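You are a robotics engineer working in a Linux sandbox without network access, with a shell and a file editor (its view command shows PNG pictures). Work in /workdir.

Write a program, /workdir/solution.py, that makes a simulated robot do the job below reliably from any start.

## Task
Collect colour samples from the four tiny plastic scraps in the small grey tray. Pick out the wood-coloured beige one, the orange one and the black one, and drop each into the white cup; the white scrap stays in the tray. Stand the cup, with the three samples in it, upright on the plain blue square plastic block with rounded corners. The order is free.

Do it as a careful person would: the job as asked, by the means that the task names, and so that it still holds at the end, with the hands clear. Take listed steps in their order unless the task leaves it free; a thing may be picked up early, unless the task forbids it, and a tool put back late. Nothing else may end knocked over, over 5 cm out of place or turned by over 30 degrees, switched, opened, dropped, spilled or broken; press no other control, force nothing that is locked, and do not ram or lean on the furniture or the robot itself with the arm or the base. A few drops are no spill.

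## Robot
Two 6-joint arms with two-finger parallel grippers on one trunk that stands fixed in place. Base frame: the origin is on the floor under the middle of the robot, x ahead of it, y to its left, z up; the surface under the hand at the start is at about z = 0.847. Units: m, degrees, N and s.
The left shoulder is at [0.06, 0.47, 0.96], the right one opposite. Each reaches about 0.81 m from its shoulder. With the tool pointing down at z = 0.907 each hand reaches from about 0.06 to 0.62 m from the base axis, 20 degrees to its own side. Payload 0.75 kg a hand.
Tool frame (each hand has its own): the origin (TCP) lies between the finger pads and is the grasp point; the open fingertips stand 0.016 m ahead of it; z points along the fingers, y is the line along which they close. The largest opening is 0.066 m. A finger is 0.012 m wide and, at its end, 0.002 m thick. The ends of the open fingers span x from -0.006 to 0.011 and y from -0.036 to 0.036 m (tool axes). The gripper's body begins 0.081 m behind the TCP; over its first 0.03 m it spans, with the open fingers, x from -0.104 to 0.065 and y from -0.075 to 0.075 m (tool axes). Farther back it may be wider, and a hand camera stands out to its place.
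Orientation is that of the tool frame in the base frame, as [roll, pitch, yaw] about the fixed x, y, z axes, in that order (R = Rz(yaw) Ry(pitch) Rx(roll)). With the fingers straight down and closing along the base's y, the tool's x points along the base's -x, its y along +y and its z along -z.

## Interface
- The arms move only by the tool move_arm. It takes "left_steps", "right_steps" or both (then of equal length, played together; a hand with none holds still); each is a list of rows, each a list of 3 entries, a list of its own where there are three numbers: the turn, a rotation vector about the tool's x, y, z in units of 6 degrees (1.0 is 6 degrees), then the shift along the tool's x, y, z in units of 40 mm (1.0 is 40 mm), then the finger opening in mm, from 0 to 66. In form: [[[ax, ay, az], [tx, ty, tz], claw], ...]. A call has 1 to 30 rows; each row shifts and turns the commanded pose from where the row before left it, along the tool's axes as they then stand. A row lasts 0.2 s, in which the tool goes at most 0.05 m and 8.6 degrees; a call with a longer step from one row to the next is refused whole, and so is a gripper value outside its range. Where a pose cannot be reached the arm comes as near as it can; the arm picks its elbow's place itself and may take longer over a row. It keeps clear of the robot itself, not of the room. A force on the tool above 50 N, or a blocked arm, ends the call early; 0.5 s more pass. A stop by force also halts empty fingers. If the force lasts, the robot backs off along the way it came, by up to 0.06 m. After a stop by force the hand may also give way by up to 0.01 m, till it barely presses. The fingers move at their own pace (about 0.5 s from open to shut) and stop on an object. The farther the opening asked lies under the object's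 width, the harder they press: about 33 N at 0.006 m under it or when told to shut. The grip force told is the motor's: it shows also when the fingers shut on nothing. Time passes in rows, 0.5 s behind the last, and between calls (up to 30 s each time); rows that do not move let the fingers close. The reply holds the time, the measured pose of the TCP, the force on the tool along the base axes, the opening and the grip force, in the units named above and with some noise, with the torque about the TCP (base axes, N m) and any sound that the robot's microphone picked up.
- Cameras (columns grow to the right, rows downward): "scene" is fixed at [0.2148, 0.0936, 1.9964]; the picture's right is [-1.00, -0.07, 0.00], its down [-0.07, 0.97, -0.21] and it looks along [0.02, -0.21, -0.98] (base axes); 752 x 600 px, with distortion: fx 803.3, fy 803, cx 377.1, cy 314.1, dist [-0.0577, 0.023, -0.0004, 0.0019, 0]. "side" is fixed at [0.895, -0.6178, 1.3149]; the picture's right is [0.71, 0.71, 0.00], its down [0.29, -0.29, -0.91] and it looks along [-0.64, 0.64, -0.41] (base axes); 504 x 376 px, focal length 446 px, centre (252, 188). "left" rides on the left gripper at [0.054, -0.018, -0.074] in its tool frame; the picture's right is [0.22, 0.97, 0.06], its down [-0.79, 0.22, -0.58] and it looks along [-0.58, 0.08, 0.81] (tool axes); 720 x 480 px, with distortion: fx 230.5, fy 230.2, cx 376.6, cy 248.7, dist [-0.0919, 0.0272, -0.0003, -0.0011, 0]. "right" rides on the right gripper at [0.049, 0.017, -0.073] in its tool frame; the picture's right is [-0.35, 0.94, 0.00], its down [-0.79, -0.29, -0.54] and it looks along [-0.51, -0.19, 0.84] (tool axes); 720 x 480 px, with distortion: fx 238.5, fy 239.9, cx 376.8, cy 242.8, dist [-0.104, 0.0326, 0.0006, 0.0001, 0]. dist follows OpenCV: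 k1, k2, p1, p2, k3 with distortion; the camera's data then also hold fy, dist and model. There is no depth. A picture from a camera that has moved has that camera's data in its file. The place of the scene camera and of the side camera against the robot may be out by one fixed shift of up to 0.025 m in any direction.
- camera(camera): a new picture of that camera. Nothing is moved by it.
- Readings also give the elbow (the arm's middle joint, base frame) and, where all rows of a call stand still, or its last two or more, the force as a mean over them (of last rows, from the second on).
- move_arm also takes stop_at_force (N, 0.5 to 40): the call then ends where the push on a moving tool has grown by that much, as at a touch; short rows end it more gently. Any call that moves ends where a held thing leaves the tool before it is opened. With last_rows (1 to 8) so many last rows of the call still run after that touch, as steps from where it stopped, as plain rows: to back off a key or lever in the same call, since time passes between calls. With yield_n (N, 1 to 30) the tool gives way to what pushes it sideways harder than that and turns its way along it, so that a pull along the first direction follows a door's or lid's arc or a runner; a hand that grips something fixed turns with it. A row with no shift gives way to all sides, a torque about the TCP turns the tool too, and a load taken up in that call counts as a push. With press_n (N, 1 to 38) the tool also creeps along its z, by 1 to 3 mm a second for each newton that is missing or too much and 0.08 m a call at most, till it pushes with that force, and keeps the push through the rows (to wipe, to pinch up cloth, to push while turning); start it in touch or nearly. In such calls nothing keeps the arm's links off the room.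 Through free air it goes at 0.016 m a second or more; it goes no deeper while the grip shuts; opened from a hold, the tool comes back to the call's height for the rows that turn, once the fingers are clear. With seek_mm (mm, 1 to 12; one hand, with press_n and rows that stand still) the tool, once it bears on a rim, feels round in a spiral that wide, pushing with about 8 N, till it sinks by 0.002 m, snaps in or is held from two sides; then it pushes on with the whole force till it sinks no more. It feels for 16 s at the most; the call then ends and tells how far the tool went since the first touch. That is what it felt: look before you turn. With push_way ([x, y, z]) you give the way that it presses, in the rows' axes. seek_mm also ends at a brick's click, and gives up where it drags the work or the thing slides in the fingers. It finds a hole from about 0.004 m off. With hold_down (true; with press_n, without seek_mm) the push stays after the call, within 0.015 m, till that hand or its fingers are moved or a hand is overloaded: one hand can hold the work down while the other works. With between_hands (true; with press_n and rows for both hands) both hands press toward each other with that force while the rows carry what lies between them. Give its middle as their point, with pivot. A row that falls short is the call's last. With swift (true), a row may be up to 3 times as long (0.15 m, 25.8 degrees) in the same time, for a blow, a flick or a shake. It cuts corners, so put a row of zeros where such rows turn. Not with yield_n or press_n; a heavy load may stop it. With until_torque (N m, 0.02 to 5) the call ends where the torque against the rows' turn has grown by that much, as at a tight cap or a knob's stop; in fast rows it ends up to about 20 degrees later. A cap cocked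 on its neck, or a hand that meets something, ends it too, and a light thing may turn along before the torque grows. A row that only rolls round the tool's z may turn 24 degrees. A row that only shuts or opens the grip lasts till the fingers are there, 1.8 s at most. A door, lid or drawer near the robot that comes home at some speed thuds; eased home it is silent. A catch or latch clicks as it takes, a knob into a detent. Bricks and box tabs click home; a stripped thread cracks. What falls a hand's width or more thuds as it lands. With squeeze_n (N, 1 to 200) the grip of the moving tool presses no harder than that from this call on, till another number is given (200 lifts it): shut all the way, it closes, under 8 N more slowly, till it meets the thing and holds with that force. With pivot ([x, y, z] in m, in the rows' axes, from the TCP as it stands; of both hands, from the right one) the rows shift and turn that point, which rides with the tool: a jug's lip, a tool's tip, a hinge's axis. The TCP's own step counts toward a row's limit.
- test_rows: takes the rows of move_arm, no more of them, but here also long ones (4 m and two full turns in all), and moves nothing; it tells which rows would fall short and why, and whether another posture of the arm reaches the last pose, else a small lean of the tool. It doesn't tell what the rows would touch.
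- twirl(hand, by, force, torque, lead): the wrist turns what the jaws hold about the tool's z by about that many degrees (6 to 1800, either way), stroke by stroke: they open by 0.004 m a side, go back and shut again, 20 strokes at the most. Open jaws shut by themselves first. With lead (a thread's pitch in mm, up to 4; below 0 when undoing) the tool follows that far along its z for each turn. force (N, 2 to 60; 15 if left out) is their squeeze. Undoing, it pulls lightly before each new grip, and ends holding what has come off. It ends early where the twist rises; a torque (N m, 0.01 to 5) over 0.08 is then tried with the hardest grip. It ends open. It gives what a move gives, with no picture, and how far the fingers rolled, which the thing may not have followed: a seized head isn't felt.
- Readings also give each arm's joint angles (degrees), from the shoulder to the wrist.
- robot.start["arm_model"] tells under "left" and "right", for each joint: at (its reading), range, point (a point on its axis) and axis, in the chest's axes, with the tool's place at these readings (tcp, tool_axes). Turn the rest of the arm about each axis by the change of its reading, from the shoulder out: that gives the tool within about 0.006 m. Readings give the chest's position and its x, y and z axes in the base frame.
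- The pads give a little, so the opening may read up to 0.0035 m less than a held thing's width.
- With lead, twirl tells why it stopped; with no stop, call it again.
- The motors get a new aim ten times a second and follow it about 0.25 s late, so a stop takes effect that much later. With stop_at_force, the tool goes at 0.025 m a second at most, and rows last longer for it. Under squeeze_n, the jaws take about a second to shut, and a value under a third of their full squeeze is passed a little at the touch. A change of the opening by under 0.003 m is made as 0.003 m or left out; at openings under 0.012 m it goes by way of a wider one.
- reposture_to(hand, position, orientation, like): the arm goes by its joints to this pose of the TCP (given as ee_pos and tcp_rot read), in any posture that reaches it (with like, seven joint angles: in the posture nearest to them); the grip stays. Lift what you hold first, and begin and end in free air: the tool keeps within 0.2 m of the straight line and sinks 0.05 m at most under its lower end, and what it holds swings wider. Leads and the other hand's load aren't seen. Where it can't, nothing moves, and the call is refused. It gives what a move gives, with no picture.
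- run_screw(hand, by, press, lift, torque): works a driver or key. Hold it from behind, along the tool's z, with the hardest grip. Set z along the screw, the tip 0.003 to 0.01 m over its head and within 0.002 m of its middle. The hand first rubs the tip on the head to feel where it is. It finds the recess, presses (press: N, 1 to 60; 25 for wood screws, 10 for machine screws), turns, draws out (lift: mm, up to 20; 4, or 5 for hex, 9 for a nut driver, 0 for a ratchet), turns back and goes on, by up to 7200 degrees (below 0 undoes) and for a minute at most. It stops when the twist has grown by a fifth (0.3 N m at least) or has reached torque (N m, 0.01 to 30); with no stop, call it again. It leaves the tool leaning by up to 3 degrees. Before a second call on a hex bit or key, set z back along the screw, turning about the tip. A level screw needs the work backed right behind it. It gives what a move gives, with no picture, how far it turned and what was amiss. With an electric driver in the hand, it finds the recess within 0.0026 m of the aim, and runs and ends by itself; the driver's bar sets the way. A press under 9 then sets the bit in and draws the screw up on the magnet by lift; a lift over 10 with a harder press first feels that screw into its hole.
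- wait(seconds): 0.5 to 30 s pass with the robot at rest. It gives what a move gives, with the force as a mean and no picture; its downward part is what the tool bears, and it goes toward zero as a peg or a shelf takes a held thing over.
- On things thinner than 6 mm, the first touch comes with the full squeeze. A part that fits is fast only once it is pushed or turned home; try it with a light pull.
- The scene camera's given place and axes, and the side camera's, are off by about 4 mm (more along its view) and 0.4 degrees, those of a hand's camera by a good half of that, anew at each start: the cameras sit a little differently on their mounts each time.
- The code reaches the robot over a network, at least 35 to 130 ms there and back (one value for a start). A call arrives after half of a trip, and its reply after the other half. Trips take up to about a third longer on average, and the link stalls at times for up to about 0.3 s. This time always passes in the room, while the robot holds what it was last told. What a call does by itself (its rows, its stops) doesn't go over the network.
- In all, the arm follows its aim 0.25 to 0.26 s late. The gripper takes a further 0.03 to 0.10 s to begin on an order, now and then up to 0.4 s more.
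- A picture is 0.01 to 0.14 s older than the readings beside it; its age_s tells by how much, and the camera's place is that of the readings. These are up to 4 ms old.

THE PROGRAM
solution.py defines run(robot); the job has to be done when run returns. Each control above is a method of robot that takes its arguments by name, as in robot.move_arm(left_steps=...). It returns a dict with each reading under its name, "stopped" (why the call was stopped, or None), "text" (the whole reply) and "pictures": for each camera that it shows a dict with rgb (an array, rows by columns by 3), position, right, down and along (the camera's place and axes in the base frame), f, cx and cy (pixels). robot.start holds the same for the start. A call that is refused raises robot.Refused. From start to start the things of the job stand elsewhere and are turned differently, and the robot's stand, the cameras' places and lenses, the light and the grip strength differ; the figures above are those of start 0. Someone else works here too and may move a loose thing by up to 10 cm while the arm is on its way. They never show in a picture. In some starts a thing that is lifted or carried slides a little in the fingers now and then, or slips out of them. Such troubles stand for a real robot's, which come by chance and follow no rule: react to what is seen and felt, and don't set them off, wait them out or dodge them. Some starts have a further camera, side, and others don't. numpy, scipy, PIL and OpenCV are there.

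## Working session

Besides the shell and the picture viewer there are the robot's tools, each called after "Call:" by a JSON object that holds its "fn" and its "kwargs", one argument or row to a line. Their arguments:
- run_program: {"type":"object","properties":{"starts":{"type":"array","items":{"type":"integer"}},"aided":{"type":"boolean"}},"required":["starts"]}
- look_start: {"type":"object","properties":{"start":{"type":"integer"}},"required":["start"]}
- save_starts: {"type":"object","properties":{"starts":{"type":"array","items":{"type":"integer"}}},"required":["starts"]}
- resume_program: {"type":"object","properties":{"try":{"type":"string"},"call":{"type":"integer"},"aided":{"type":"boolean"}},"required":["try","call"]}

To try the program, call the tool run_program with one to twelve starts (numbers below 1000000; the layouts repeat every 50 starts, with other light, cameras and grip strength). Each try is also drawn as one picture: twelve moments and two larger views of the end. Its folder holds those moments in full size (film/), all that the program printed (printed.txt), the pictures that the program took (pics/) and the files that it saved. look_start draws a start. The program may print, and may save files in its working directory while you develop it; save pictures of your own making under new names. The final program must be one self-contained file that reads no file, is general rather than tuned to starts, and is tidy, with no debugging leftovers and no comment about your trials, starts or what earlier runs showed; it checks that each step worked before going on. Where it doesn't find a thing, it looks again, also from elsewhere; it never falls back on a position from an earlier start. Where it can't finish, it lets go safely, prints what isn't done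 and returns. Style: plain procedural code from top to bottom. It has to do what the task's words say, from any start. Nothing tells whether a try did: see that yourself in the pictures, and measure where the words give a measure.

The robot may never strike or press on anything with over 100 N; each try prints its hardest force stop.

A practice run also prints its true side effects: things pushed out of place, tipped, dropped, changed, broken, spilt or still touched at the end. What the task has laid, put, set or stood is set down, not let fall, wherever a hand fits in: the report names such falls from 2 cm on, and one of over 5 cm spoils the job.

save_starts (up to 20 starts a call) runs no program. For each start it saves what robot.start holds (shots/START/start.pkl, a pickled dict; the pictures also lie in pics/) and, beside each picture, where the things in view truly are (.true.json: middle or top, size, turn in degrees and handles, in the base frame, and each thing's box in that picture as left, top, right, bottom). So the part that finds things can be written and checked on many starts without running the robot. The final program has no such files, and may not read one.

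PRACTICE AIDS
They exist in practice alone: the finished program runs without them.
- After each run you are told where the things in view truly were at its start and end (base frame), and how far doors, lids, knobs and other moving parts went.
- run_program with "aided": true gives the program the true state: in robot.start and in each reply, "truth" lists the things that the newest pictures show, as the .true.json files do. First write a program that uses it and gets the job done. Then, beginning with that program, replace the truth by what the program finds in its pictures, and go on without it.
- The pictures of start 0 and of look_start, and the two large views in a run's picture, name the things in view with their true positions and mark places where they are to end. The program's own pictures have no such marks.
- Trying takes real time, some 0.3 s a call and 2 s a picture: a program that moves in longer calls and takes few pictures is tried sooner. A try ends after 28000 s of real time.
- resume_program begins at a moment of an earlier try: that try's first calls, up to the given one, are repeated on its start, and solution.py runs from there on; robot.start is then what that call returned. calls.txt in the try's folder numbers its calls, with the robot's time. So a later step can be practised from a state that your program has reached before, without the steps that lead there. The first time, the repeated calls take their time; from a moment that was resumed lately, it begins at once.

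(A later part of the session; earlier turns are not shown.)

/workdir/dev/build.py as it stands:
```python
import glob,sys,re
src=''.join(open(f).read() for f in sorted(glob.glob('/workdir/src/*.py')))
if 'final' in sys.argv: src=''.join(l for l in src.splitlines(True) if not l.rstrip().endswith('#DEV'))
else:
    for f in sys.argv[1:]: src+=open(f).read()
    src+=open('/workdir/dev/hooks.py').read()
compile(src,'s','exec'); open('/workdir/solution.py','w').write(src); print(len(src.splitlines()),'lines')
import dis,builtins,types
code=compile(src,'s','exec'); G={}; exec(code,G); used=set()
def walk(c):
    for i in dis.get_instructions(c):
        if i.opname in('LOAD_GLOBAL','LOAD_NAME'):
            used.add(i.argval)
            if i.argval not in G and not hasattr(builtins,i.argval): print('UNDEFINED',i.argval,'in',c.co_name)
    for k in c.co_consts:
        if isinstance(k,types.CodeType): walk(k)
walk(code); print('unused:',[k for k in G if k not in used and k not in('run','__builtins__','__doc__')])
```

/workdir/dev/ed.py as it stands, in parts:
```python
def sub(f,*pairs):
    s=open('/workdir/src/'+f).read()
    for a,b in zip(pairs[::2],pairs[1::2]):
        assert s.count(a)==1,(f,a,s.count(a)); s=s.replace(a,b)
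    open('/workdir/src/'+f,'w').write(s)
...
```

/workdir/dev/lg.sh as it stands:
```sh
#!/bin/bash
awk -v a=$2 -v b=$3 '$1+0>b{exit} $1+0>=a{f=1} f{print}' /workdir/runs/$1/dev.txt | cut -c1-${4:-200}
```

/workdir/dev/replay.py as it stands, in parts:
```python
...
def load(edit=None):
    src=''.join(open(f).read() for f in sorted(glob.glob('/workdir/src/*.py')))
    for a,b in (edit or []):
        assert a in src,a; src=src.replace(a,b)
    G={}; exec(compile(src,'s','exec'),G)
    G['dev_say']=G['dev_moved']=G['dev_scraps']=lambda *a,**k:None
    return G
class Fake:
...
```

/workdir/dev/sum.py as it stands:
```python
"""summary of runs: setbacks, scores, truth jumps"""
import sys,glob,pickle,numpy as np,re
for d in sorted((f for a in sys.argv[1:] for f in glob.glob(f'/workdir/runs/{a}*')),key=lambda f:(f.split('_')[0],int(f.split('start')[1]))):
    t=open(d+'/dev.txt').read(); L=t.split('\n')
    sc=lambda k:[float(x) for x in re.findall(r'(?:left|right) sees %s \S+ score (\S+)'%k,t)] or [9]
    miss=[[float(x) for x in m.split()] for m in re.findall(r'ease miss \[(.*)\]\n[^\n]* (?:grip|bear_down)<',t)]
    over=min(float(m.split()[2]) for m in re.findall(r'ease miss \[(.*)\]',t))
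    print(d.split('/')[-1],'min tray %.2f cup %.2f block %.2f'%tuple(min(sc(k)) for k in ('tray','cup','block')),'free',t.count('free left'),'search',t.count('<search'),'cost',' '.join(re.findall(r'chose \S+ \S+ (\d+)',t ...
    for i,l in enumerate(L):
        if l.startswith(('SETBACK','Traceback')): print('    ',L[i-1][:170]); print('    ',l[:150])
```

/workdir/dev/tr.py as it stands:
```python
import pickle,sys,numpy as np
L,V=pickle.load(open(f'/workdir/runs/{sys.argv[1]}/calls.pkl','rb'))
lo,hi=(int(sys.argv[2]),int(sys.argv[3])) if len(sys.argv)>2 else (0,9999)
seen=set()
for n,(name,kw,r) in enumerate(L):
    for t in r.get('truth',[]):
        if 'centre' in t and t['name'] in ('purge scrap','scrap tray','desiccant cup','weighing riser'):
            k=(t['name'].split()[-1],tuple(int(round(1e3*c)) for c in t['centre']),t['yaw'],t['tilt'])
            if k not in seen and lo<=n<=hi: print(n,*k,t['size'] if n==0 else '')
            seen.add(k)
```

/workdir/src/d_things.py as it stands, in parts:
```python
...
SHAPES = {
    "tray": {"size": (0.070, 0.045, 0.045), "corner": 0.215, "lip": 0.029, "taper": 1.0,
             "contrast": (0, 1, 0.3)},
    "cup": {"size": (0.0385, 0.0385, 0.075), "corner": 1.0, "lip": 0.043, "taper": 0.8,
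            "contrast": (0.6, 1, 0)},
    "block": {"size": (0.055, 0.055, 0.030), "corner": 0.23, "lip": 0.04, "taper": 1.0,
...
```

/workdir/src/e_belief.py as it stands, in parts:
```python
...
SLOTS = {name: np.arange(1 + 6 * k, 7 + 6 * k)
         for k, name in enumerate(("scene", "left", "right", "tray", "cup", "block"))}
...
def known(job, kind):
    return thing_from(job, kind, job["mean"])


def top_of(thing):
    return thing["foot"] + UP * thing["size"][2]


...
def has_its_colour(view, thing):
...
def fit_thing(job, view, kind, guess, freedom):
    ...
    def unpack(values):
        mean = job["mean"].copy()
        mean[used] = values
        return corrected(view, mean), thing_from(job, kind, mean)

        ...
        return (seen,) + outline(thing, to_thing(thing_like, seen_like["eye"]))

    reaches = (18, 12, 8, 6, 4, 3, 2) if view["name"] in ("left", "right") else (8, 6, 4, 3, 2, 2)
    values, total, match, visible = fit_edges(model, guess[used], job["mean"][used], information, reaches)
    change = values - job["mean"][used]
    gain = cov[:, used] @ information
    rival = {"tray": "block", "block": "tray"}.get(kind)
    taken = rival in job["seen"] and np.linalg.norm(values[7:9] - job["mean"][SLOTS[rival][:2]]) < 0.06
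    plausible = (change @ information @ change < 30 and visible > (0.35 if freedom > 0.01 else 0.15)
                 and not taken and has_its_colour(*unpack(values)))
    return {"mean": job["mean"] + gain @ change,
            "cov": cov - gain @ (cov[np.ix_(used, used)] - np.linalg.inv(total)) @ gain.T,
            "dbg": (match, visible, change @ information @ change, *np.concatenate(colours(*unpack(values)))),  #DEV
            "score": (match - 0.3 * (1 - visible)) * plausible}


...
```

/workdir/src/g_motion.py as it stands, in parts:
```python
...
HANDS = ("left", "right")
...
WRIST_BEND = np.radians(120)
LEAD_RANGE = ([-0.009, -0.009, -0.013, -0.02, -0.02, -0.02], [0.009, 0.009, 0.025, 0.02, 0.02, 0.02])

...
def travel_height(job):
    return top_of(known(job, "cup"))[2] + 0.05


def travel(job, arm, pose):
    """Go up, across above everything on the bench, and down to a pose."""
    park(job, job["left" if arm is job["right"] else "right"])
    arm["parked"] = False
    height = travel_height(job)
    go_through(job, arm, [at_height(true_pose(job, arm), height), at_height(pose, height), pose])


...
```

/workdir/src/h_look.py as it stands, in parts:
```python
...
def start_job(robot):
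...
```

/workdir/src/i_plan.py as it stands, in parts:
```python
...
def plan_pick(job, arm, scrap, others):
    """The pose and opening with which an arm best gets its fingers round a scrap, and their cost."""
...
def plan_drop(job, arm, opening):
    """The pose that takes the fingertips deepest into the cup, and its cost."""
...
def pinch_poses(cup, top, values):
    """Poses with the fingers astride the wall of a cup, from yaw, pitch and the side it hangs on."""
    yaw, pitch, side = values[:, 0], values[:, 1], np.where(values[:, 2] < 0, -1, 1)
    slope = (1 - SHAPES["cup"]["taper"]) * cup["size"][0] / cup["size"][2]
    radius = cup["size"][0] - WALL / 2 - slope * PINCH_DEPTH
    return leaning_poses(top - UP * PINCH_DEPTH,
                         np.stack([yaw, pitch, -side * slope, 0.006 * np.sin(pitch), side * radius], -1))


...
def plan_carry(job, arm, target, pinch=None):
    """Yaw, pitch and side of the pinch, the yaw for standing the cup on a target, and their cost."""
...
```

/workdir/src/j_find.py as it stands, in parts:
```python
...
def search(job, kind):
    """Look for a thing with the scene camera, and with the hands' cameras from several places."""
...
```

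```bash
cd /workdir && python3 dev/sum.py 016; dev/lg.sh 016_start13 72 161 135 | grep -v "^  look\|^  drop\|^  plan r\|ease miss" | sed 's/<[a-z_]*<[a-z_]* / /'; python3 dev/tr.py 016_start13 | grep -v scrap
```

```text
016_start13 min tray 0.54 cup 0.00 block 0.71 free 1 search 0 cost 0 0 30 0 grips 14.3 13.4 13.9 5.8 miss 2/0 0/-2 1/-1 0/-1 1/-2 over -9.0
 72 t120 l go_through [507, 214, 79, 9, -3, 11] lag [ 0.5 -2.8  6. ] F [6, -3, 7] w0.0 g10 
 73   left sees tray 0/1 score 0.77 m0.90 v0.57 c0 [539.1 179.8 861.3] -84 [67.1 48.  43.1] err [-1.4  5.2 -0.8  4.2 -0.5 -0.8]
 74 t121 l ease_to [505, 216, 61, 8, -3, 12] lag [-0.9 -4.6  0.4] F [10, -8, 7] w0.0 g11 
 75 t122 l ease_to [506, 222, 45, 8, -4, 12] lag [-0.9 -3.  -9.7] F [21, -13, 3] w0.0 g11 
 76   left sees tray 0/3 score 0.58 m0.78 v0.34 c0 [539.1 179.8 861.3] -84 [67.1 48.  43.1] err [-1.4  5.2 -0.7  4.2 -0.4 -0.9]
 77 t123 l ease_to [505, 223, 32, 8, -4, 12] lag [ -1.7  -2.6 -17.8] F [28, -18, 2] w0.0 g10 
 78   left sees tray 0/3 score 0.54 m0.74 v0.31 c0 [539.2 179.7 861.2] -84 [67.1 48.  43.1] err [-1.4  5.2 -0.4  4.1 -0.3 -1. ]
 79 t125 l ease_to [504, 227, 25, 8, -3, 12] lag [ -1.6  -1.7 -17.3] F [27, -17, 1] w0.0 g11 
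 80 t126 l ease_to [505, 226, 24, 8, -3, 11] lag [ -0.4  -2.2 -12.9] F [23, -15, 2] w0.0 g10 
 81 t127 l ease_to [504, 228, 18, 8, -3, 11] lag [ -0.8  -1.1 -14.9] F [24, -16, 0] w0.0 g11 
 82 t128 l ease_to [503, 228, 15, 9, -3, 11] lag [ -1.3  -0.5 -15.9] F [25, -16, 0] w0.0 g11 
 83 t128 l bear_down [504, 228, 13, 8, -3, 11] lag [ -0.9  -0.5 -11.4] F [24, -15, 2] w0.0 g11 
 84 t129 l bear_down [505, 228, 12, 8, -2, 11] lag [ 0.6 -1.2 -4.8] F [21, -12, 8] w0.0 g11 
 85 t130 l bear_down [506, 227, 12, 8, -2, 11] lag [ 1.3 -1.9  2.2] F [18, -11, 12] w0.0 g10 
 86 t131 l free_scrap [507, 227, 12, 8, -1, 10] lag [2.2 2.  9.4] F [-14, 9, 9] w5.4 g0 
 87 t132 l free_scrap [510, 225, 13, 8, -1, 10] lag [ 4.1  2.7 10.3] F [-18, 14, 6] w13.8 g0 
 88 t133 l free_scrap [511, 222, 14, 9, -1, 10] lag [ 4.5  3.  11. ] F [-19, 15, 4] w20.2 g0 
 89 t134 l free_scrap [511, 219, 14, 9, 0, 10] lag [ 4.4  3.8 11.4] F [-19, 14, 6] w27.5 g0 
 90 t141 l go_through [521, 202, 143, -166, 13, 15] lag [  2.3  -0.2 -15.7] F [27, -20, 9] w28.2 g0 
 91 t142 l go_through [521, 200, 145, -179, 14, 16] lag [  2.6  -0.9 -16.7] F [27, -20, 9] w28.2 g0 
 92   left sees tray 0/1 score 0.95 m0.98 v0.89 c0 [539.1 179.8 861.3] -84 [67.1 48.  43.1] err [-1.3  5.4  0.3  4.2 -0.4 -1.1]
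 92   scraps ora a7 (-26.4 -25.7) bei a135 (-26.2 -26.4) whi a127 (42.0 9.1) bla a6 (-59.2 -42.4)
  plan left [ 5.9 -3.2  0.8  0.1 -1.6 31. ] 0.3
  chose beige left 0.3
 93 t149 l go_through [514, 199, 94, 6, -4, 0] lag [ 0.2 -1.7 -1.7] F [15, -9, 7] w31.3 g0 
 94 t150 l go_through [514, 200, 68, 7, -4, 1] lag [-0.5 -1.2 -4.2] F [17, -10, 6] w31.3 g0 
 95   left sees tray 0/3 score 0.69 m0.79 v0.64 c2 [539.1 179.9 861.6] -83 [67.  47.9 43.1] err [-3.1  4.5 -2.7  4.5 -0.6 -1.8]
 96 t152 l ease_to [514, 200, 55, 6, -4, 1] lag [-0.2 -1.5 -7.6] F [21, -11, 4] w31.3 g0 
 97   left sees tray 1/3 score 0.71 m0.81 v0.64 c0 [539.1 179.9 861.6] -83 [67.  47.9 43.1] err [-3.2  4.6 -2.9  4.5 -0.6 -1.9]
 98 t153 l ease_to [512, 201, 37, 6, -4, 1] lag [ -0.2  -1.5 -12. ] F [24, -13, 3] w31.3 g0 
 99 t154 l ease_to [511, 201, 26, 6, -4, 1] lag [ -0.3  -1.4 -16.4] F [27, -15, 1] w31.3 g0 
100   left sees tray 0/3 score 0.55 m0.70 v0.47 c0 [539.2 179.9 861.5] -83 [67.  47.9 43.1] err [-3.3  4.4 -2.6  4.5 -0.6 -2. ]
101 t155 l ease_to [511, 201, 18, 6, -4, 1] lag [ -0.2  -1.  -15.5] F [25, -15, 1] w31.3 g0 
102 t156 l ease_to [509, 200, 11, 6, -4, 0] lag [ -1.4  -1.8 -16.3] F [27, -14, -1] w31.3 g0 
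103 t157 l ease_to [510, 202, 10, 6, -4, 0] lag [ -1.5  -1.5 -13.1] F [7, -4, -4] w31.3 g0 
104 t158 l ease_to [510, 202, 8, 6, -4, 0] lag [ -1.5  -1.  -11.3] F [22, -13, 1] w31.3 g0 
105 t159 l ease_to [511, 201, 7, 6, -3, 0] lag [-0.4 -1.  -9.7] F [20, -11, 2] w31.3 g0 
106 t160 l ease_to [510, 202, 4, 6, -3, 1] lag [ -0.4  -0.6 -10.6] F [20, -11, 1] w31.3 g0 
107 t160 l bear_down [510, 201, 2, 6, -3, 1] lag [-0.  -1.6 -5.9] F [18, -9, 2] w31.3 g0 
108 t161 l bear_down [512, 200, 1, 6, -3, 0] lag [ 1.2 -2.4  0.5] F [19, -10, 9] w30.9 g0 
109 t162 l bear_down [513, 200, 1, 6, -2, 0] lag [ 2.1 -2.7  4.7] F [18, -10, 12] w30.9 g0 
110 t164 l grip [514, 201, 1, 6, -2, 0] lag [ 3.2 -1.6  5. ] F [4, -3, 7] w13.9 g10 
111 t166 l go_through [513, 201, 59, 6, -4, 1] lag [ -2.4   0.2 -16.9] F [-9, 4, -9] w13.9 g10 
112 t170 l go_through [542, 1, 113, -75, 14, -33] lag [0.6 3.  3.9] F [-11, 10, -1] w13.9 g10 
113   left sees cup 0/3 score 0.00 m0.73 v0.32 c1 [537.5   5.8 861.7] 0 [35.8 35.8 69.9] err [-2.5  2.6 -4.1  4.4 -1.  -2.1]
114 t177 l go_through [83, 218, 206, -85, 2, 1] lag [ 2.9 -2.5 -3.1] F [2, -12, 5] w13.9 g9 
115   scene sees cup 1/3 score 0.72 m0.72 v1.00 c0 [538.1   5.3 861.6] 0 [35.7 35.8 69.8] err [ -5.9  -1.9 -20.1  -0.1   0.1  -0.1]
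116 t184 l go_through [542, -5, 110, -65, 19, -29] lag [-1.7 -2.   0.6] F [-26, 22, -8] w13.9 g10 
117   left sees cup 0/1 score 0.79 m1.00 v0.30 c2 [537.9   5.5 861.8] 0 [35.8 35.8 69.8] err [-0.5  0.9 -4.6  4.  -1.  -2. ]
118 t185 l ease_to [546, 0, 96, -63, 18, -25] lag [ 0.3 -0.1 -0.8] F [-28, 25, -8] w13.9 g10 
119 t186 l ease_to [546, -2, 93, -63, 18, -25] lag [2.5 0.4 2.8] F [-12, 12, -2] w13.9 g10 
120 t187 l ease_to [545, -2, 83, -63, 18, -25] lag [ 3.3  0.6 -2.3] F [6, -5, 4] w13.9 g10 
121   left sees cup 0/1 score 0.80 m0.91 v0.63 c1 [537.9   5.6 861.9] 0 [35.7 35.7 69.8] err [-0.9  0.5 -5.   4.1 -1.6 -1.9]
122 t188 l ease_to [541, -5, 72, -64, 17, -25] lag [ 0.8 -1.9 -4.1] F [10, -9, 5] w13.9 g11 
123 t189 l ease_to [543, -3, 55, -63, 17, -25] lag [ -0.   -2.7 -16.3] F [24, -21, 3] w13.9 g10 
124 t190 l release [542, -2, 53, -63, 17, -24] lag [ -1.5  -1.6 -18.7] F [-14, 11, -8] w23.0 g0 
125 t196 l go_through [544, 38, 108, 104, 19, -16] lag [  1.9  -1.8 -25.3] F [14, -11, -2] w23.0 g0 
126   left sees cup 0/3 score 0.65 m0.67 v0.94 c3 [537.7   5.6 862. ] 0 [35.7 35.7 69.8] err [ 1.9  2.1 -4.5  3.2 -0.7 -1.8]
126   scraps ora a101 (-10.6 -6.2) bei a132 (15.3 4.1) whi a5 (-5.4 6.7) bla a87 (-1.4 18.3)
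127 t204 l go_through [527, 135, 136, -95, 20, 0] lag [  1.4  -4.7 -17.6] F [18, -17, 3] w23.0 g0 
128 t207 l go_through [519, 176, 152, -178, 21, 6] lag [  1.9  -5.3 -14.9] F [22, -17, 6] w23.0 g0 
129   left sees tray 0/1 score 0.93 m0.99 v0.80 c8 [540.5 176.9 862.5] -83 [66.9 47.8 42.5] err [-0.6  7.8 -1.1  4.6 -0.4 -0.6]
129   scraps ora a0 (-0.4 -0.3) bei a0 (-0.4 -0.3) whi a128 (40.2 9.0) bla a1 (-54.0 41.9)
  carry left [-68.1  36.6  -0.4 -78.4] 6.3
  carry right [22.  32.6 -0.3 19.9] 5.0
130 t212 l go_through [413, -36, 132, -56, 12, -17] lag [2.  4.8 2.1] F [-17, 26, -9] w23.0 g0 
131   left sees block 0/1 score 0.86 m0.92 v0.78 c10 [ 452.8 -101.9  861.9] -8 [57.4 57.4 30.1] err [-1.7 11.9  5.2  3.4 -1.7 -1.3]
  carry left [-22.7  38.7   0.9 -33.5] 7.0
  carry right [66.2 32.6  0.1 65.2] 5.0
132 t216 l go_through [84, 219, 203, -85, 2, 1] lag [ 3.9 -0.8 -5.4] F [3, -13, 5] w23.0 g0 
133 t221 r go_through [507, 21, 112, 67, 18, 27] lag [-2.2 -1.8  1.8] F [-15, -15, -4] w20.2 g0 
134   right sees cup 0/1 score 0.75 m0.79 v0.86 c2 [540.2   3.9 860.7] 0 [35.8 35.8 69.9] err [-2.8  3.2  1.5  1.1 -1.7  0.8]
135 t222 r ease_to [512, 20, 102, 66, 19, 28] lag [-1.5 -1.1  2.7] F [-26, -25, -8] w24.3 g0 
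136 t223 r ease_to [514, 19, 94, 66, 18, 28] lag [ 0.1 -1.4  4.4] F [-20, -20, -5] w24.3 g0 
137 t224 r ease_to [514, 19, 90, 67, 19, 28] lag [ 2.1 -1.7  6.1] F [9, 9, 7] w24.3 g0 
138 t225 r ease_to [511, 20, 80, 67, 18, 27] lag [ 1.5 -1.4  0.9] F [13, 13, 6] w24.3 g0 
139   right sees cup 0/3 score 0.73 m0.76 v0.90 c1 [539.9   3.4 860.7] 0 [35.8 35.8 70. ] err [-2.4  3.8  1.6  0.9 -1.8  0.5]
140 t226 r ease_to [510, 21, 62, 67, 18, 27] lag [-0.3  0.5 -4.2] F [14, 16, 5] w24.3 g0 
141 t227 r ease_to [511, 20, 51, 67, 18, 28] lag [-0.6  1.2 -7.7] F [17, 18, 4] w24.3 g0 
142 t228 r ease_to [511, 20, 46, 67, 18, 28] lag [ -1.3   1.8 -10.8] F [19, 18, 3] w24.3 g0 
143 t229 r grip [511, 18, 41, 67, 18, 28] lag [ -1.6   0.4 -13.5] F [20, 20, 3] w5.8 g9 
  carry right [66.2 32.6  0.1 64.3] 15.6
144 t232 r go_through [428, -85, 107, 65, 18, 26] lag [  0.1   3.  -12.5] F [16, 15, 2] w4.9 g16 
145   right sees block 0/3 score 0.71 m0.91 v0.32 c1 [ 455.1 -104.7  860.7] -8 [57.4 57.4 29.8] err [-2.3  3.2  3.3  0.6 -2.   0.8]
146 t234 r ease_to [427, -89, 98, 65, 19, 27] lag [ -0.4   1.6 -12.2] F [15, 15, 1] w4.9 g16 
147 t234 r ease_to [428, -88, 97, 65, 20, 27] lag [ 0.5  1.3 -5.6] F [12, 11, 3] w4.9 g16 
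148 t235 r ease_to [428, -89, 96, 64, 20, 28] lag [ 1.3  0.8 -0.1] F [8, 8, 4] w4.9 g17 
149 t236 r ease_to [427, -88, 94, 65, 20, 28] lag [0.6 0.6 4.2] F [5, 5, 6] w4.9 g16 
150 t237 r ease_to [426, -89, 89, 65, 19, 27] lag [-0.9 -0.2  5.3] F [-9, -9, -1] w4.9 g16 
151 t238 r ease_to [427, -88, 87, 65, 19, 27] lag [-1.2 -0.   7. ] F [-2, -3, 4] w4.9 g16 
152 t239 r ease_to [429, -87, 82, 65, 20, 27] lag [ 0.6  1.  10.1] F [3, 1, 7] w4.9 g16 
153 t240 r ease_to [428, -87, 74, 65, 19, 27] lag [1.6 2.  8.6] F [4, 1, 6] w4.9 g16 
154 t240 r ease_to [427, -86, 72, 65, 19, 27] lag [1.1 3.7 9.6] F [5, 5, 10] w4.9 g15 
155 t241 r ease_to [428, -86, 71, 64, 20, 28] lag [ 1.6  5.7 11.9] F [9, 9, 12] w4.9 g16 
156 t242 r ease_to [428, -86, 71, 65, 20, 28] lag [ 1.7  7.7 14.1] F [9, 12, 13] w4.9 g17 
157 t243 r ease_to [428, -86, 71, 65, 20, 28] lag [ 1.7  9.5 15.3] F [9, 13, 14] w4.9 g16 
158 t244 r release [427, -91, 66, 65, 19, 27] lag [1.5 4.4 9.9] F [1, 3, 6] w21.1 g0 
159 t248 r go_through [492, -79, 149, -10, 1, 29] lag [-1.8  1.1  1.8] F [-27, -15, -9] w21.1 g0 
160   right sees cup 1/3 score 0.63 m0.63 v1.00 c6 [ 446.3 -109.1  891. ] 0 [35.7 35.7 69.8] err [-0.   5.6  2.3  1.3 -2.9  0.5]
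160   scraps ora a73 (-13.5 -6.0) bei a74 (-0.0 -5.0) whi a1 (3.6 -15.3) bla a70 (2.8 11.3)
161 t253 r go_through [82, -217, 208, 84, 1, 0] lag [ 1.7  2.9 -0.7] F [2, 14, 6] w21.1 g0 
0 cup (538, 4, 894) 8.0 0 [0.071, 0.069, 0.07]
0 riser (452, -103, 874) 81.0 0 [0.116, 0.116, 0.029]
0 tray (539, 181, 881) -85.0 0 [0.135, 0.097, 0.044]
25 tray (540, 182, 881) -85.0 0 
55 tray (541, 182, 881) -85.0 0 
56 tray (542, 174, 881) -85.0 0 
57 tray (542, 175, 881) -85.0 0 
87 tray (543, 175, 881) -85.0 0 
88 tray (543, 175, 881) -84.0 0 
89 tray (543, 176, 881) -84.0 0 
108 tray (544, 175, 881) -84.0 0 
109 tray (545, 174, 881) -84.0 0 
110 tray (547, 168, 881) -84.0 0 
111 tray (546, 169, 881) -84.0 0 
143 cup (534, 1, 898) 3.0 8 
144 cup (452, -104, 964) 1.0 6 
146 cup (450, -107, 953) 1.0 7 
147 cup (452, -106, 952) 1.0 8 
148 cup (451, -106, 951) 0.0 8 
149 cup (450, -106, 949) 1.0 8 
150 cup (449, -107, 944) 1.0 7 
151 cup (451, -106, 942) 1.0 7 
152 cup (452, -105, 937) 1.0 8 
153 cup (451, -105, 929) 1.0 7 
154 cup (450, -104, 926) 2.0 7 
155 cup (451, -104, 926) 1.0 8 
156 cup (451, -103, 926) 1.0 8 
157 cup (451, -104, 926) 2.0 8 
158 cup (444, -105, 923) 14.0 0 
159 cup (442, -110, 923) 14.0 0 
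```

```bash
cd /workdir && cat > dev/cupst.py <<'E'
import sys,glob,pickle,numpy as np,re
np.set_printoptions(precision=0,suppress=True)
for d in sorted(f for a in sys.argv[1:] for f in glob.glob(f'/workdir/runs/{a}*')):
    L,V=pickle.load(open(d+'/calls.pkl','rb')); t=open(d+'/dev.txt').read()
    m=re.search(r'(\d+) t\d+ . grip<take_cup\S* (\[.*?\]).* w(\S+)',t); r=re.search(r'(\d+) t\d+ . release<set_down<carry',t)
    if not m or not r: continue
    n,k=int(m.group(1)),int(r.group(1)); p=eval(m.group(2))
    def tr(name,n):
        for i in range(n,-1,-1):
            for x in L[i][2].get('truth',[]):
                if x['name']==name and 'centre' in x: return x
    c=lambda n:np.array(tr('desiccant cup',n)['centre'])*1e3
    c0=tr('desiccant cup',0)
    if not c0: continue
    y=np.radians(p[3]); E=len(L)-1
    print(d.split('/')[-1],'pitch %.0f depth %.0f w%s'%(p[4]*np.cos(y)+p[5]*np.sin(y),c0['size'][2]*1e3-p[2],m.group(3)),'pre',(c(n-1)-c(0))[:2],'grip',c(n)-c(n-1),'tilt',[tr('desiccant cup',i)['tilt'] for i in (n,n+1,k-1)],'release',c(k)-c(k-1),'leave',(c(E)-c(k))[:2],'off',(c(E)-np.array(tr('weighing riser',E)['centre'])*1e3)[:2],'tray',(np.subtract(tr('scrap tray',E)['centre'],tr('scrap tray',0)['centre'])*1e3)[:2])
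E
python3 dev/cupst.py 013 014 015 016
```

```text
014_start4 pitch -1 depth 24 w3.0 pre [0. 0.] grip [1. 1. 1.] tilt [0, 1, 2] release [ 0. -1.  0.] leave [0. 0.] off [0. 6.] tray [0. 5.]
015_start13 pitch 32 depth 26 w5.1 pre [-4.  0.] grip [-3. -4.  2.] tilt [2, 1, 3] release [ 1.  1. -1.] leave [0. 0.] off [ 0. -4.] tray [-23.  21.]
015_start14 pitch 1 depth 36 w9.1 pre [0. 0.] grip [ 0. -1.  0.] tilt [0, 2, 2] release [1. 0. 0.] leave [0. 0.] off [ 3. -2.] tray [2. 9.]
015_start17 pitch 7 depth 27 w3.4 pre [0. 0.] grip [ 0. -1.  0.] tilt [0, 1, 1] release [-1.  0. -1.] leave [0. 0.] off [-3.  0.] tray [-1.  2.]
015_start28 pitch -0 depth 29 w9.9 pre [0. 0.] grip [0. 0. 0.] tilt [0, 2, 0] release [0. 0. 0.] leave [0. 0.] off [1. 1.] tray [-2.  1.]
015_start29 pitch 2 depth 26 w2.8 pre [0. 0.] grip [0. 0. 0.] tilt [0, 1, 0] release [ 0. -1.  0.] leave [0. 0.] off [ 1. -1.] tray [-1.  0.]
015_start31 pitch 31 depth 22 w5.0 pre [0. 1.] grip [-3. -2.  0.] tilt [1, 8, 9] release [-11.  -1.  -4.] leave [0. 0.] off [-8.  6.] tray [-12.   9.]
015_start32 pitch 11 depth 21 w8.0 pre [0. 0.] grip [0. 0. 0.] tilt [0, 3, 1] release [-1.  0.  0.] leave [0. 0.] off [-1.  1.] tray [-2.  2.]
015_start35 pitch 2 depth 29 w9.1 pre [0. 0.] grip [0. 0. 0.] tilt [0, 1, 1] release [0. 0. 0.] leave [0. 0.] off [ 1. -5.] tray [-4.  4.]
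015_start7 pitch 1 depth 21 w3.4 pre [0. 0.] grip [-1. -1.  0.] tilt [0, 1, 1] release [1. 0. 0.] leave [0. 0.] off [0. 3.] tray [-1.  1.]
015_start8 pitch 3 depth 31 w3.5 pre [0. 0.] grip [-2. -1.  0.] tilt [0, 1, 0] release [0. 0. 0.] leave [0. 0.] off [-1.  2.] tray [-1.  5.]
016_start13 pitch 33 depth 29 w5.8 pre [0. 0.] grip [-4. -3.  4.] tilt [8, 6, 8] release [-7. -1. -3.] leave [-2. -5.] off [-10.  -7.] tray [  7. -12.]
```

```bash
cd /workdir && cat > dev/lag.py <<'E'
import sys,glob,re,numpy as np
np.set_printoptions(precision=1,suppress=True)
for d in sorted(f for a in sys.argv[1:] for f in glob.glob(f'/workdir/runs/{a}*')):
    t=open(d+'/dev.txt').read()
    g=np.array([[float(x) for x in m.split()] for m in re.findall(r'go_through.* lag \[(.*?)\]',t)])
    e=np.array([[float(x) for x in (a+' '+b).split()] for a,b in re.findall(r'ease_to.* lag \[(.*?)\].*\n +ease miss \[(.*)\]',t)]); e=e[e[:,5]>8]
    print(d.split('/')[-1],'travel z %.0f..%.0f xy %.0f'%(g[:,2].min(),g[:,2].max(),abs(g[:,:2]).max()),'ease z %.0f..%.0f xy %.0f'%(e[:,2].min(),e[:,2].max(),abs(e[:,:2]).max()))
E
python3 dev/lag.py 013 015 016
```

```text
013_start10 travel z -29..4 xy 7 ease z 4..8 xy 3
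013_start13 travel z -23..9 xy 6 ease z -11..-2 xy 3
013_start14 travel z -22..8 xy 7 ease z -5..-5 xy 1
013_start15 travel z -24..7 xy 4 ease z 7..7 xy 2
013_start17 travel z -22..7 xy 4 ease z 4..7 xy 2
013_start18 travel z -15..4 xy 7 ease z -4..5 xy 3
013_start20 travel z -18..9 xy 5 ease z 8..8 xy 4
013_start22 travel z -32..7 xy 6 ease z 6..7 xy 2Traceback (most recent call last):
  File "/workdir/dev/lag.py", line 7, in <module>
    print(d.split('/')[-1],'travel z %.0f..%.0f xy %.0f'%(g[:,2].min(),g[:,2].max(),abs(g[:,:2]).max()),'ease z %.0f..%.0f xy %.0f'%(e[:,2].min(),e[:,2].max(),abs(e[:,:2]).max()))
                                                                                                                                     ~~~~~~~~~~^^
    return umr_minimum(a, axis, None, out, keepdims, initial, where)
ValueError: zero-size array to reduction operation minimum which has no identity
```

```bash
cd /workdir && python3 dev/lag.py 015 016;  grep -h "go_through" runs/013_start22/dev.txt runs/013_start10/dev.txt | grep -E "\-(2[6-9]|3[0-9])\.[0-9 ]\] F" | cut -c1-150
```

```text
015_start13 travel z -24..10 xy 10 ease z -19..10 xy 7
015_start14 travel z -22..7 xy 4 ease z -13..7 xy 4
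015_start17 travel z -17..6 xy 4 ease z -9..7 xy 3
015_start28 travel z -23..8 xy 3 ease z -15..7 xy 2
015_start29 travel z -21..8 xy 6 ease z -17..7 xy 2
015_start31 travel z -25..6 xy 5 ease z -23..7 xy 5
015_start32 travel z -19..6 xy 5 ease z -10..8 xy 3
015_start35 travel z -25..7 xy 4 ease z -14..8 xy 3
015_start7 travel z -26..8 xy 5 ease z -11..8 xy 3
015_start8 travel z -22..7 xy 4 ease z -14..7 xy 3
016_start13 travel z -25..8 xy 5 ease z -18..10 xy 5
 17 t33 r go_through<take_from_tray<collect [369, 54, 53, 92, 2, 13] lag [ -1.9  -0.7 -29. ] F [-1, 0, -8] w16.0 g10 
 43 t82 l go_through<travel<look_towards [325, -93, 157, -65, 10, -23] lag [ -0.   -2.1 -32.4] F [1, -1, -8] w15.2 g10 
 17 t32 r go_through<take_from_tray<collect [368, 7, 50, 5, 0, 0] lag [ -0.8  -3.2 -28.6] F [-2, -4, -9] w16.3 g10 
```

```bash
cd /workdir && ls shots | wc -l; ls shots | tr '\n' ' '; ls shots/0 shots/0/pics; python3 - <<'E'
import json,glob,numpy as np
f=glob.glob('/workdir/shots/0/pics/*scene*.true.json')[0]; T=json.load(open(f)); T=T if isinstance(T,list) else T['things']
for t in T: print({k:t[k] for k in t if k in('name','centre','size','foot_top_z')})
E
```

```text
60
0 1 10 11 118 119 12 122 127 13 14 15 16 17 18 19 2 20 21 22 23 24 25 26 27 28 29 3 30 31 32 33 34 35 36 37 38 39 4 5 52 55 57 59 6 61 63 65 67 68 69 7 72 77 79 8 81 84 89 9 shots/0:
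pics
start.pkl

shots/0/pics:
000_left.json
000_left.png
000_left.true.json
000_right.json
000_right.png
000_right.true.json
000_scene.json
000_scene.png
000_scene.true.json
000_side.json
000_side.png
000_side.true.json
{'name': 'purge scrap', 'centre': [0.367, 0.039, 0.857], 'size': [0.017, 0.017, 0.013], 'foot_top_z': [0.851, 0.864]}
{'name': 'desiccant cup', 'centre': [0.291, -0.22, 0.884], 'size': [0.075, 0.073, 0.074], 'foot_top_z': [0.847, 0.921]}
{'name': 'purge scrap', 'centre': [0.393, 0.025, 0.857], 'size': [0.017, 0.017, 0.013], 'foot_top_z': [0.851, 0.864]}
{'name': 'purge scrap', 'centre': [0.338, 0.0, 0.857], 'size': [0.017, 0.017, 0.013], 'foot_top_z': [0.851, 0.864]}
{'name': 'weighing riser', 'size': [0.119, 0.119]}
{'name': 'weighing riser', 'centre': [0.343, -0.39, 0.862], 'size': [0.119, 0.119, 0.029], 'foot_top_z': [0.847, 0.876]}
{'name': 'printed clip', 'centre': [0.532, -0.446, 0.855], 'size': [0.039, 0.023, 0.016], 'foot_top_z': [0.847, 0.863]}
{'name': 'printed gear', 'centre': [0.553, 0.277, 0.855], 'size': [0.049, 0.049, 0.015], 'foot_top_z': [0.847, 0.862]}
{'name': 'sanding block', 'centre': [0.619, -0.33, 0.862], 'size': [0.11, 0.062, 0.03], 'foot_top_z': [0.847, 0.877]}
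{'name': 'filament spool', 'centre': [0.459, 0.836, 0.99], 'size': [0.2, 0.2, 0.066], 'foot_top_z': [0.957, 1.023]}
{'name': 'printed gear', 'centre': [0.565, 0.192, 0.855], 'size': [0.049, 0.049, 0.015], 'foot_top_z': [0.847, 0.862]}
{'name': 'job card', 'centre': [0.585, -0.624, 0.856], 'size': [0.127, 0.074, 0.0], 'foot_top_z': [0.856, 0.857]}
{'name': 'pad of job cards', 'centre': [0.589, -0.621, 0.852], 'size': [0.12, 0.077, 0.009], 'foot_top_z': [0.847, 0.856]}
{'name': 'nail brush', 'centre': [0.633, -0.186, 0.864], 'size': [0.095, 0.036, 0.034], 'foot_top_z': [0.847, 0.881]}
{'name': 'purge scrap', 'centre': [0.361, -0.043, 0.857], 'size': [0.017, 0.017, 0.013], 'foot_top_z': [0.851, 0.864]}
{'name': 'marker pen', 'centre': [0.713, -0.487, 0.856], 'size': [0.135, 0.02, 0.018], 'foot_top_z': [0.847, 0.865]}
```

```bash
cd /workdir && python3 - <<'E'
import json,glob,numpy as np
np.set_printoptions(precision=0,suppress=True)
for s in sorted(int(d.split('/')[-1]) for d in glob.glob('shots/*')):
    T=json.load(open(f'shots/{s}/pics/000_scene.true.json')); T=T if isinstance(T,list) else T['things']; T=[t for t in T if 'centre' in t]
    N={t['name']:np.array(t['centre'][:2]) for t in T}
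    if not {'desiccant cup','weighing riser','scrap tray'}<=set(N): print(s,'missing'); continue
    P=np.linspace(N['desiccant cup'],N['weighing riser'],20); z=[t for t in T if t['name']=='scrap tray'][0]['foot_top_z'][0]
    near=[(t['name'],int(1e3*(np.linalg.norm(P-t['centre'][:2],axis=1).min()-max(t['size'][:2])/2-.038)),int(1e3*(t['foot_top_z'][1]-z))) for t in T if t['name'] not in('desiccant cup','weighing riser','purge scrap')]
    print(s,N['scrap tray']*1e3,N['desiccant cup']*1e3,N['weighing riser']*1e3,[n for n in near if n[1]<15 and n[2]>20])
E
```

```text
0 missingTraceback (most recent call last):
  File "<stdin>", line 8, in <module>
KeyError: 'size'
```

```bash
cd /workdir && cat > dev/lay.py <<'E'
import json,glob,numpy as np
np.set_printoptions(precision=0,suppress=True)
def layout(s):
    T=[]
    for f in glob.glob(f'/workdir/shots/{s}/pics/000_*.true.json'):
        U=json.load(open(f)); U=U if isinstance(U,list) else U['things']
        T+=[t for t in U if 'centre' in t and 'size' in t and t['centre'] not in [x['centre'] for x in T]]
    return T
if __name__=='__main__':
  for s in sorted(int(d.split('/')[-1]) for d in glob.glob('shots/*')):
    T=layout(s)
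    N={t['name']:np.array(t['centre'][:2]) for t in T}
    if not {'desiccant cup','weighing riser','scrap tray'}<=set(N): print(s,'missing'); continue
    P=np.linspace(N['desiccant cup'],N['weighing riser'],20); z=[t for t in T if t['name']=='scrap tray'][0]['foot_top_z'][0]
    near=[(t['name'],int(1e3*(np.linalg.norm(P-t['centre'][:2],axis=1).min()-max(t['size'][:2])/2-.038)),int(1e3*(t['foot_top_z'][1]-z))) for t in T if t['name'] not in('desiccant cup','weighing riser','purge scrap')]
    print(s,N['scrap tray']*1e3,N['desiccant cup']*1e3,N['weighing riser']*1e3,*[n for n in near if n[1]<15 and n[2]>20])
E
python3 dev/lay.py
```

```text
0 missing
1 [ 354. -262.] [421. -79.] [427. 133.]
2 [436. 122.] [ 432. -134.] [ 394. -299.]
3 [311. 195.] [330.  29.] [ 430. -169.]
4 [358.  68.] [ 362. -226.] [ 489. -394.]
5 [379. 112.] [409. -44.] [ 416. -216.]
6 [385. 140.] [384. -78.] [ 340. -287.]
7 [343. 113.] [476. -78.] [ 482. -263.]
8 [463. 192.] [405. -15.] [ 343. -180.]
9 [ 365. -166.] [418.  63.] [382. 269.]
10 [391.  16.] [ 409. -246.] [ 418. -451.]
11 missing
12 missing
13 [539. 181.] [538.   4.] [ 452. -103.]
14 [419. 114.] [402. -49.] [ 307. -259.]
15 [355. 159.] [ 346. -137.] [ 347. -277.]
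16 [390. 153.] [465.  -5.] [ 476. -341.]
17 [379. 126.] [475. -36.] [ 294. -269.]
18 [377. -16.] [ 421. -266.] [ 291. -476.]
19 missing
20 [391. 150.] [ 478. -109.] [ 363. -178.]
21 [426. 152.] [461. -23.] [ 285. -176.]
22 [376.  25.] [ 324. -221.] [ 416. -388.]
23 [479. 247.] [541.  28.] [ 402. -105.]
24 [400. 115.] [501.  50.] [ 435. -179.] ('scrap tray', 6, 49)
25 [342. 130.] [474. -27.] [ 427. -256.]
26 [481. 135.] [496. -64.] [ 354. -176.]
27 missing
28 [451.  99.] [405. -50.] [ 420. -197.]
29 [ 469. -119.] [406.  37.] [367. 279.]
30 [351.  15.] [470. -77.] [ 317. -390.]
31 [435. 139.] [561. -22.] [ 499. -264.]
32 [390. 241.] [450.   5.] [ 438. -186.]
33 [389. 201.] [422.  24.] [ 340. -193.]
34 [355. 318.] [315. 141.] [ 311. -136.]
35 [ 421. -181.] [427.  56.] [377. 302.]
36 [440. 187.] [493.  67.] [ 457. -175.]
37 [453. 116.] [534. -37.] [ 489. -178.]
38 [423. 206.] [495.  54.] [ 454. -232.] ('printed bracket', -2, 41)
39 [382.  29.] [ 438. -130.] [ 333. -451.]
52 [436. 122.] [ 432. -134.] [ 394. -299.]
55 [379. 112.] [409. -44.] [ 416. -216.]
57 [343. 114.] [476. -78.] [ 482. -263.]
59 [ 365. -166.] [418.  63.] [382. 269.]
61 [356.  23.] [ 400. -150.] [ 428. -283.]
63 [539. 181.] [538.   4.] [ 452. -103.]
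65 [355. 159.] [ 346. -137.] [ 347. -277.]
67 [379. 126.] [475. -36.] [ 294. -269.]
68 missing
69 missing
72 [376.  25.] [ 324. -221.] [ 416. -388.]
77 [366. 257.] [415. 127.] [323.  -4.]
79 [ 469. -119.] [406.  37.] [367. 279.]
81 [435. 139.] [561. -21.] [ 499. -264.]
84 [355. 318.] [315. 141.] [ 311. -136.]
89 [382.  29.] [ 438. -130.] [ 333. -451.]
118 [377. -16.] [ 421. -266.] [ 291. -476.]
119 [ 366. -227.] [290. -56.] [369.  80.]
122 [376.  25.] [ 324. -221.] [ 416. -388.]
127 missing
```

```bash
cd /workdir/dev && python3 - <<'E'
from ed import *
sub('g_motion.py','[-0.009, -0.009, -0.013,','[-0.009, -0.009, -0.015,','''    height = travel_height(job)
''','''    height = travel_height(job) + 0.015 * (arm["load"] == "cup")
''')
sub('i_plan.py','0.006 * np.sin(pitch)','0.013 * np.sin(pitch)')
sub('e_belief.py','''    plausible = (change @ information @ change < 30 and visible > (0.35 if freedom > 0.01 else 0.15)
                 and not taken and has_its_colour(*unpack(values)))
''','''    expected = kind in job["seen"] and freedom < 0.01
    recognised = visible > 0.15 if expected else visible > 0.35 and has_its_colour(*unpack(values))
    plausible = change @ information @ change < 30 and recognised and not taken
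''')
E
cat > plans2.py <<'E'
import os; os.environ['OMP_NUM_THREADS']=os.environ['OPENBLAS_NUM_THREADS']='1'
from replay import *
from lay import layout
from multiprocessing import Pool
G=load(); globals().update({k:v for k,v in G.items() if k!='__name__'})
def one(s):
    rng=np.random.default_rng(s); T=layout(s); N={t['name']:t for t in T}; out=[]
    if not {'desiccant cup','weighing riser','scrap tray'}<=set(N): return []
    job=start_job(Fake('016_start13'))
    for rep in range(6):
      for moved in ('cup','block','tray'):
        for k,n in (('cup','desiccant cup'),('block','weighing riser'),('tray','scrap tray')):
            a=rng.uniform(0,6.28); job['mean'][SLOTS[k][:3]]=np.r_[N[n]['centre'][:2]+(k==moved)*rng.uniform(.05,.1)*np.array([np.cos(a),np.sin(a)]),np.radians(N[n]['yaw'])]
        if moved=='tray': c=min(plan_pick(job,job[h],known(job,'tray')['foot']+[.02,0,.01],[])['cost']+100*(plan_drop(job,job[h],.024)['cost']>45) for h in HANDS)
        else: c=min(plan_carry(job,job[h],top_of(known(job,'block')))['cost'] for h in HANDS)
        d=min(plan_pick(job,job[h],known(job,'tray')['foot']+[.02,0,.01],[])['cost']+100*(plan_drop(job,job[h],.024)['cost']>45) for h in HANDS) if moved=='cup' else 0
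        out.append((moved,c,d))
        if max(c,d)>45: print(s,moved,*[known(job,k)['foot'][:2]*1e3 for k in SHAPES],round(c),round(d),flush=True)
    return out
with Pool(2) as p: R=sum(p.map(one,range(40),1),[])
for k in SHAPES: print(k,np.mean([[r[1]>45,r[2]>45] for r in R if r[0]==k],0)*100)
E
time python3 plans2.py
```

```text
31 cup [435. 139.] [652. -11.] [ 499. -264.] 54 0
36 cup [440. 187.] [523. 130.] [ 457. -175.] 77 0
36 cup [440. 187.] [482. 154.] [ 457. -175.] 66 19
38 cup [423. 206.] [513. 144.] [ 454. -232.] 93 0
38 cup [423. 206.] [538. 104.] [ 454. -232.] 47 0
38 cup [423. 206.] [576.  86.] [ 454. -232.] 81 0
tray [0. 0.]
cup [3. 0.]
block [0. 0.]
real	1m52.747s
user	3m28.611s
sys	0m8.730s
```

```bash
cd /workdir && python3 dev/build.py
```

```text
1334 lines
unused: ['time']
```

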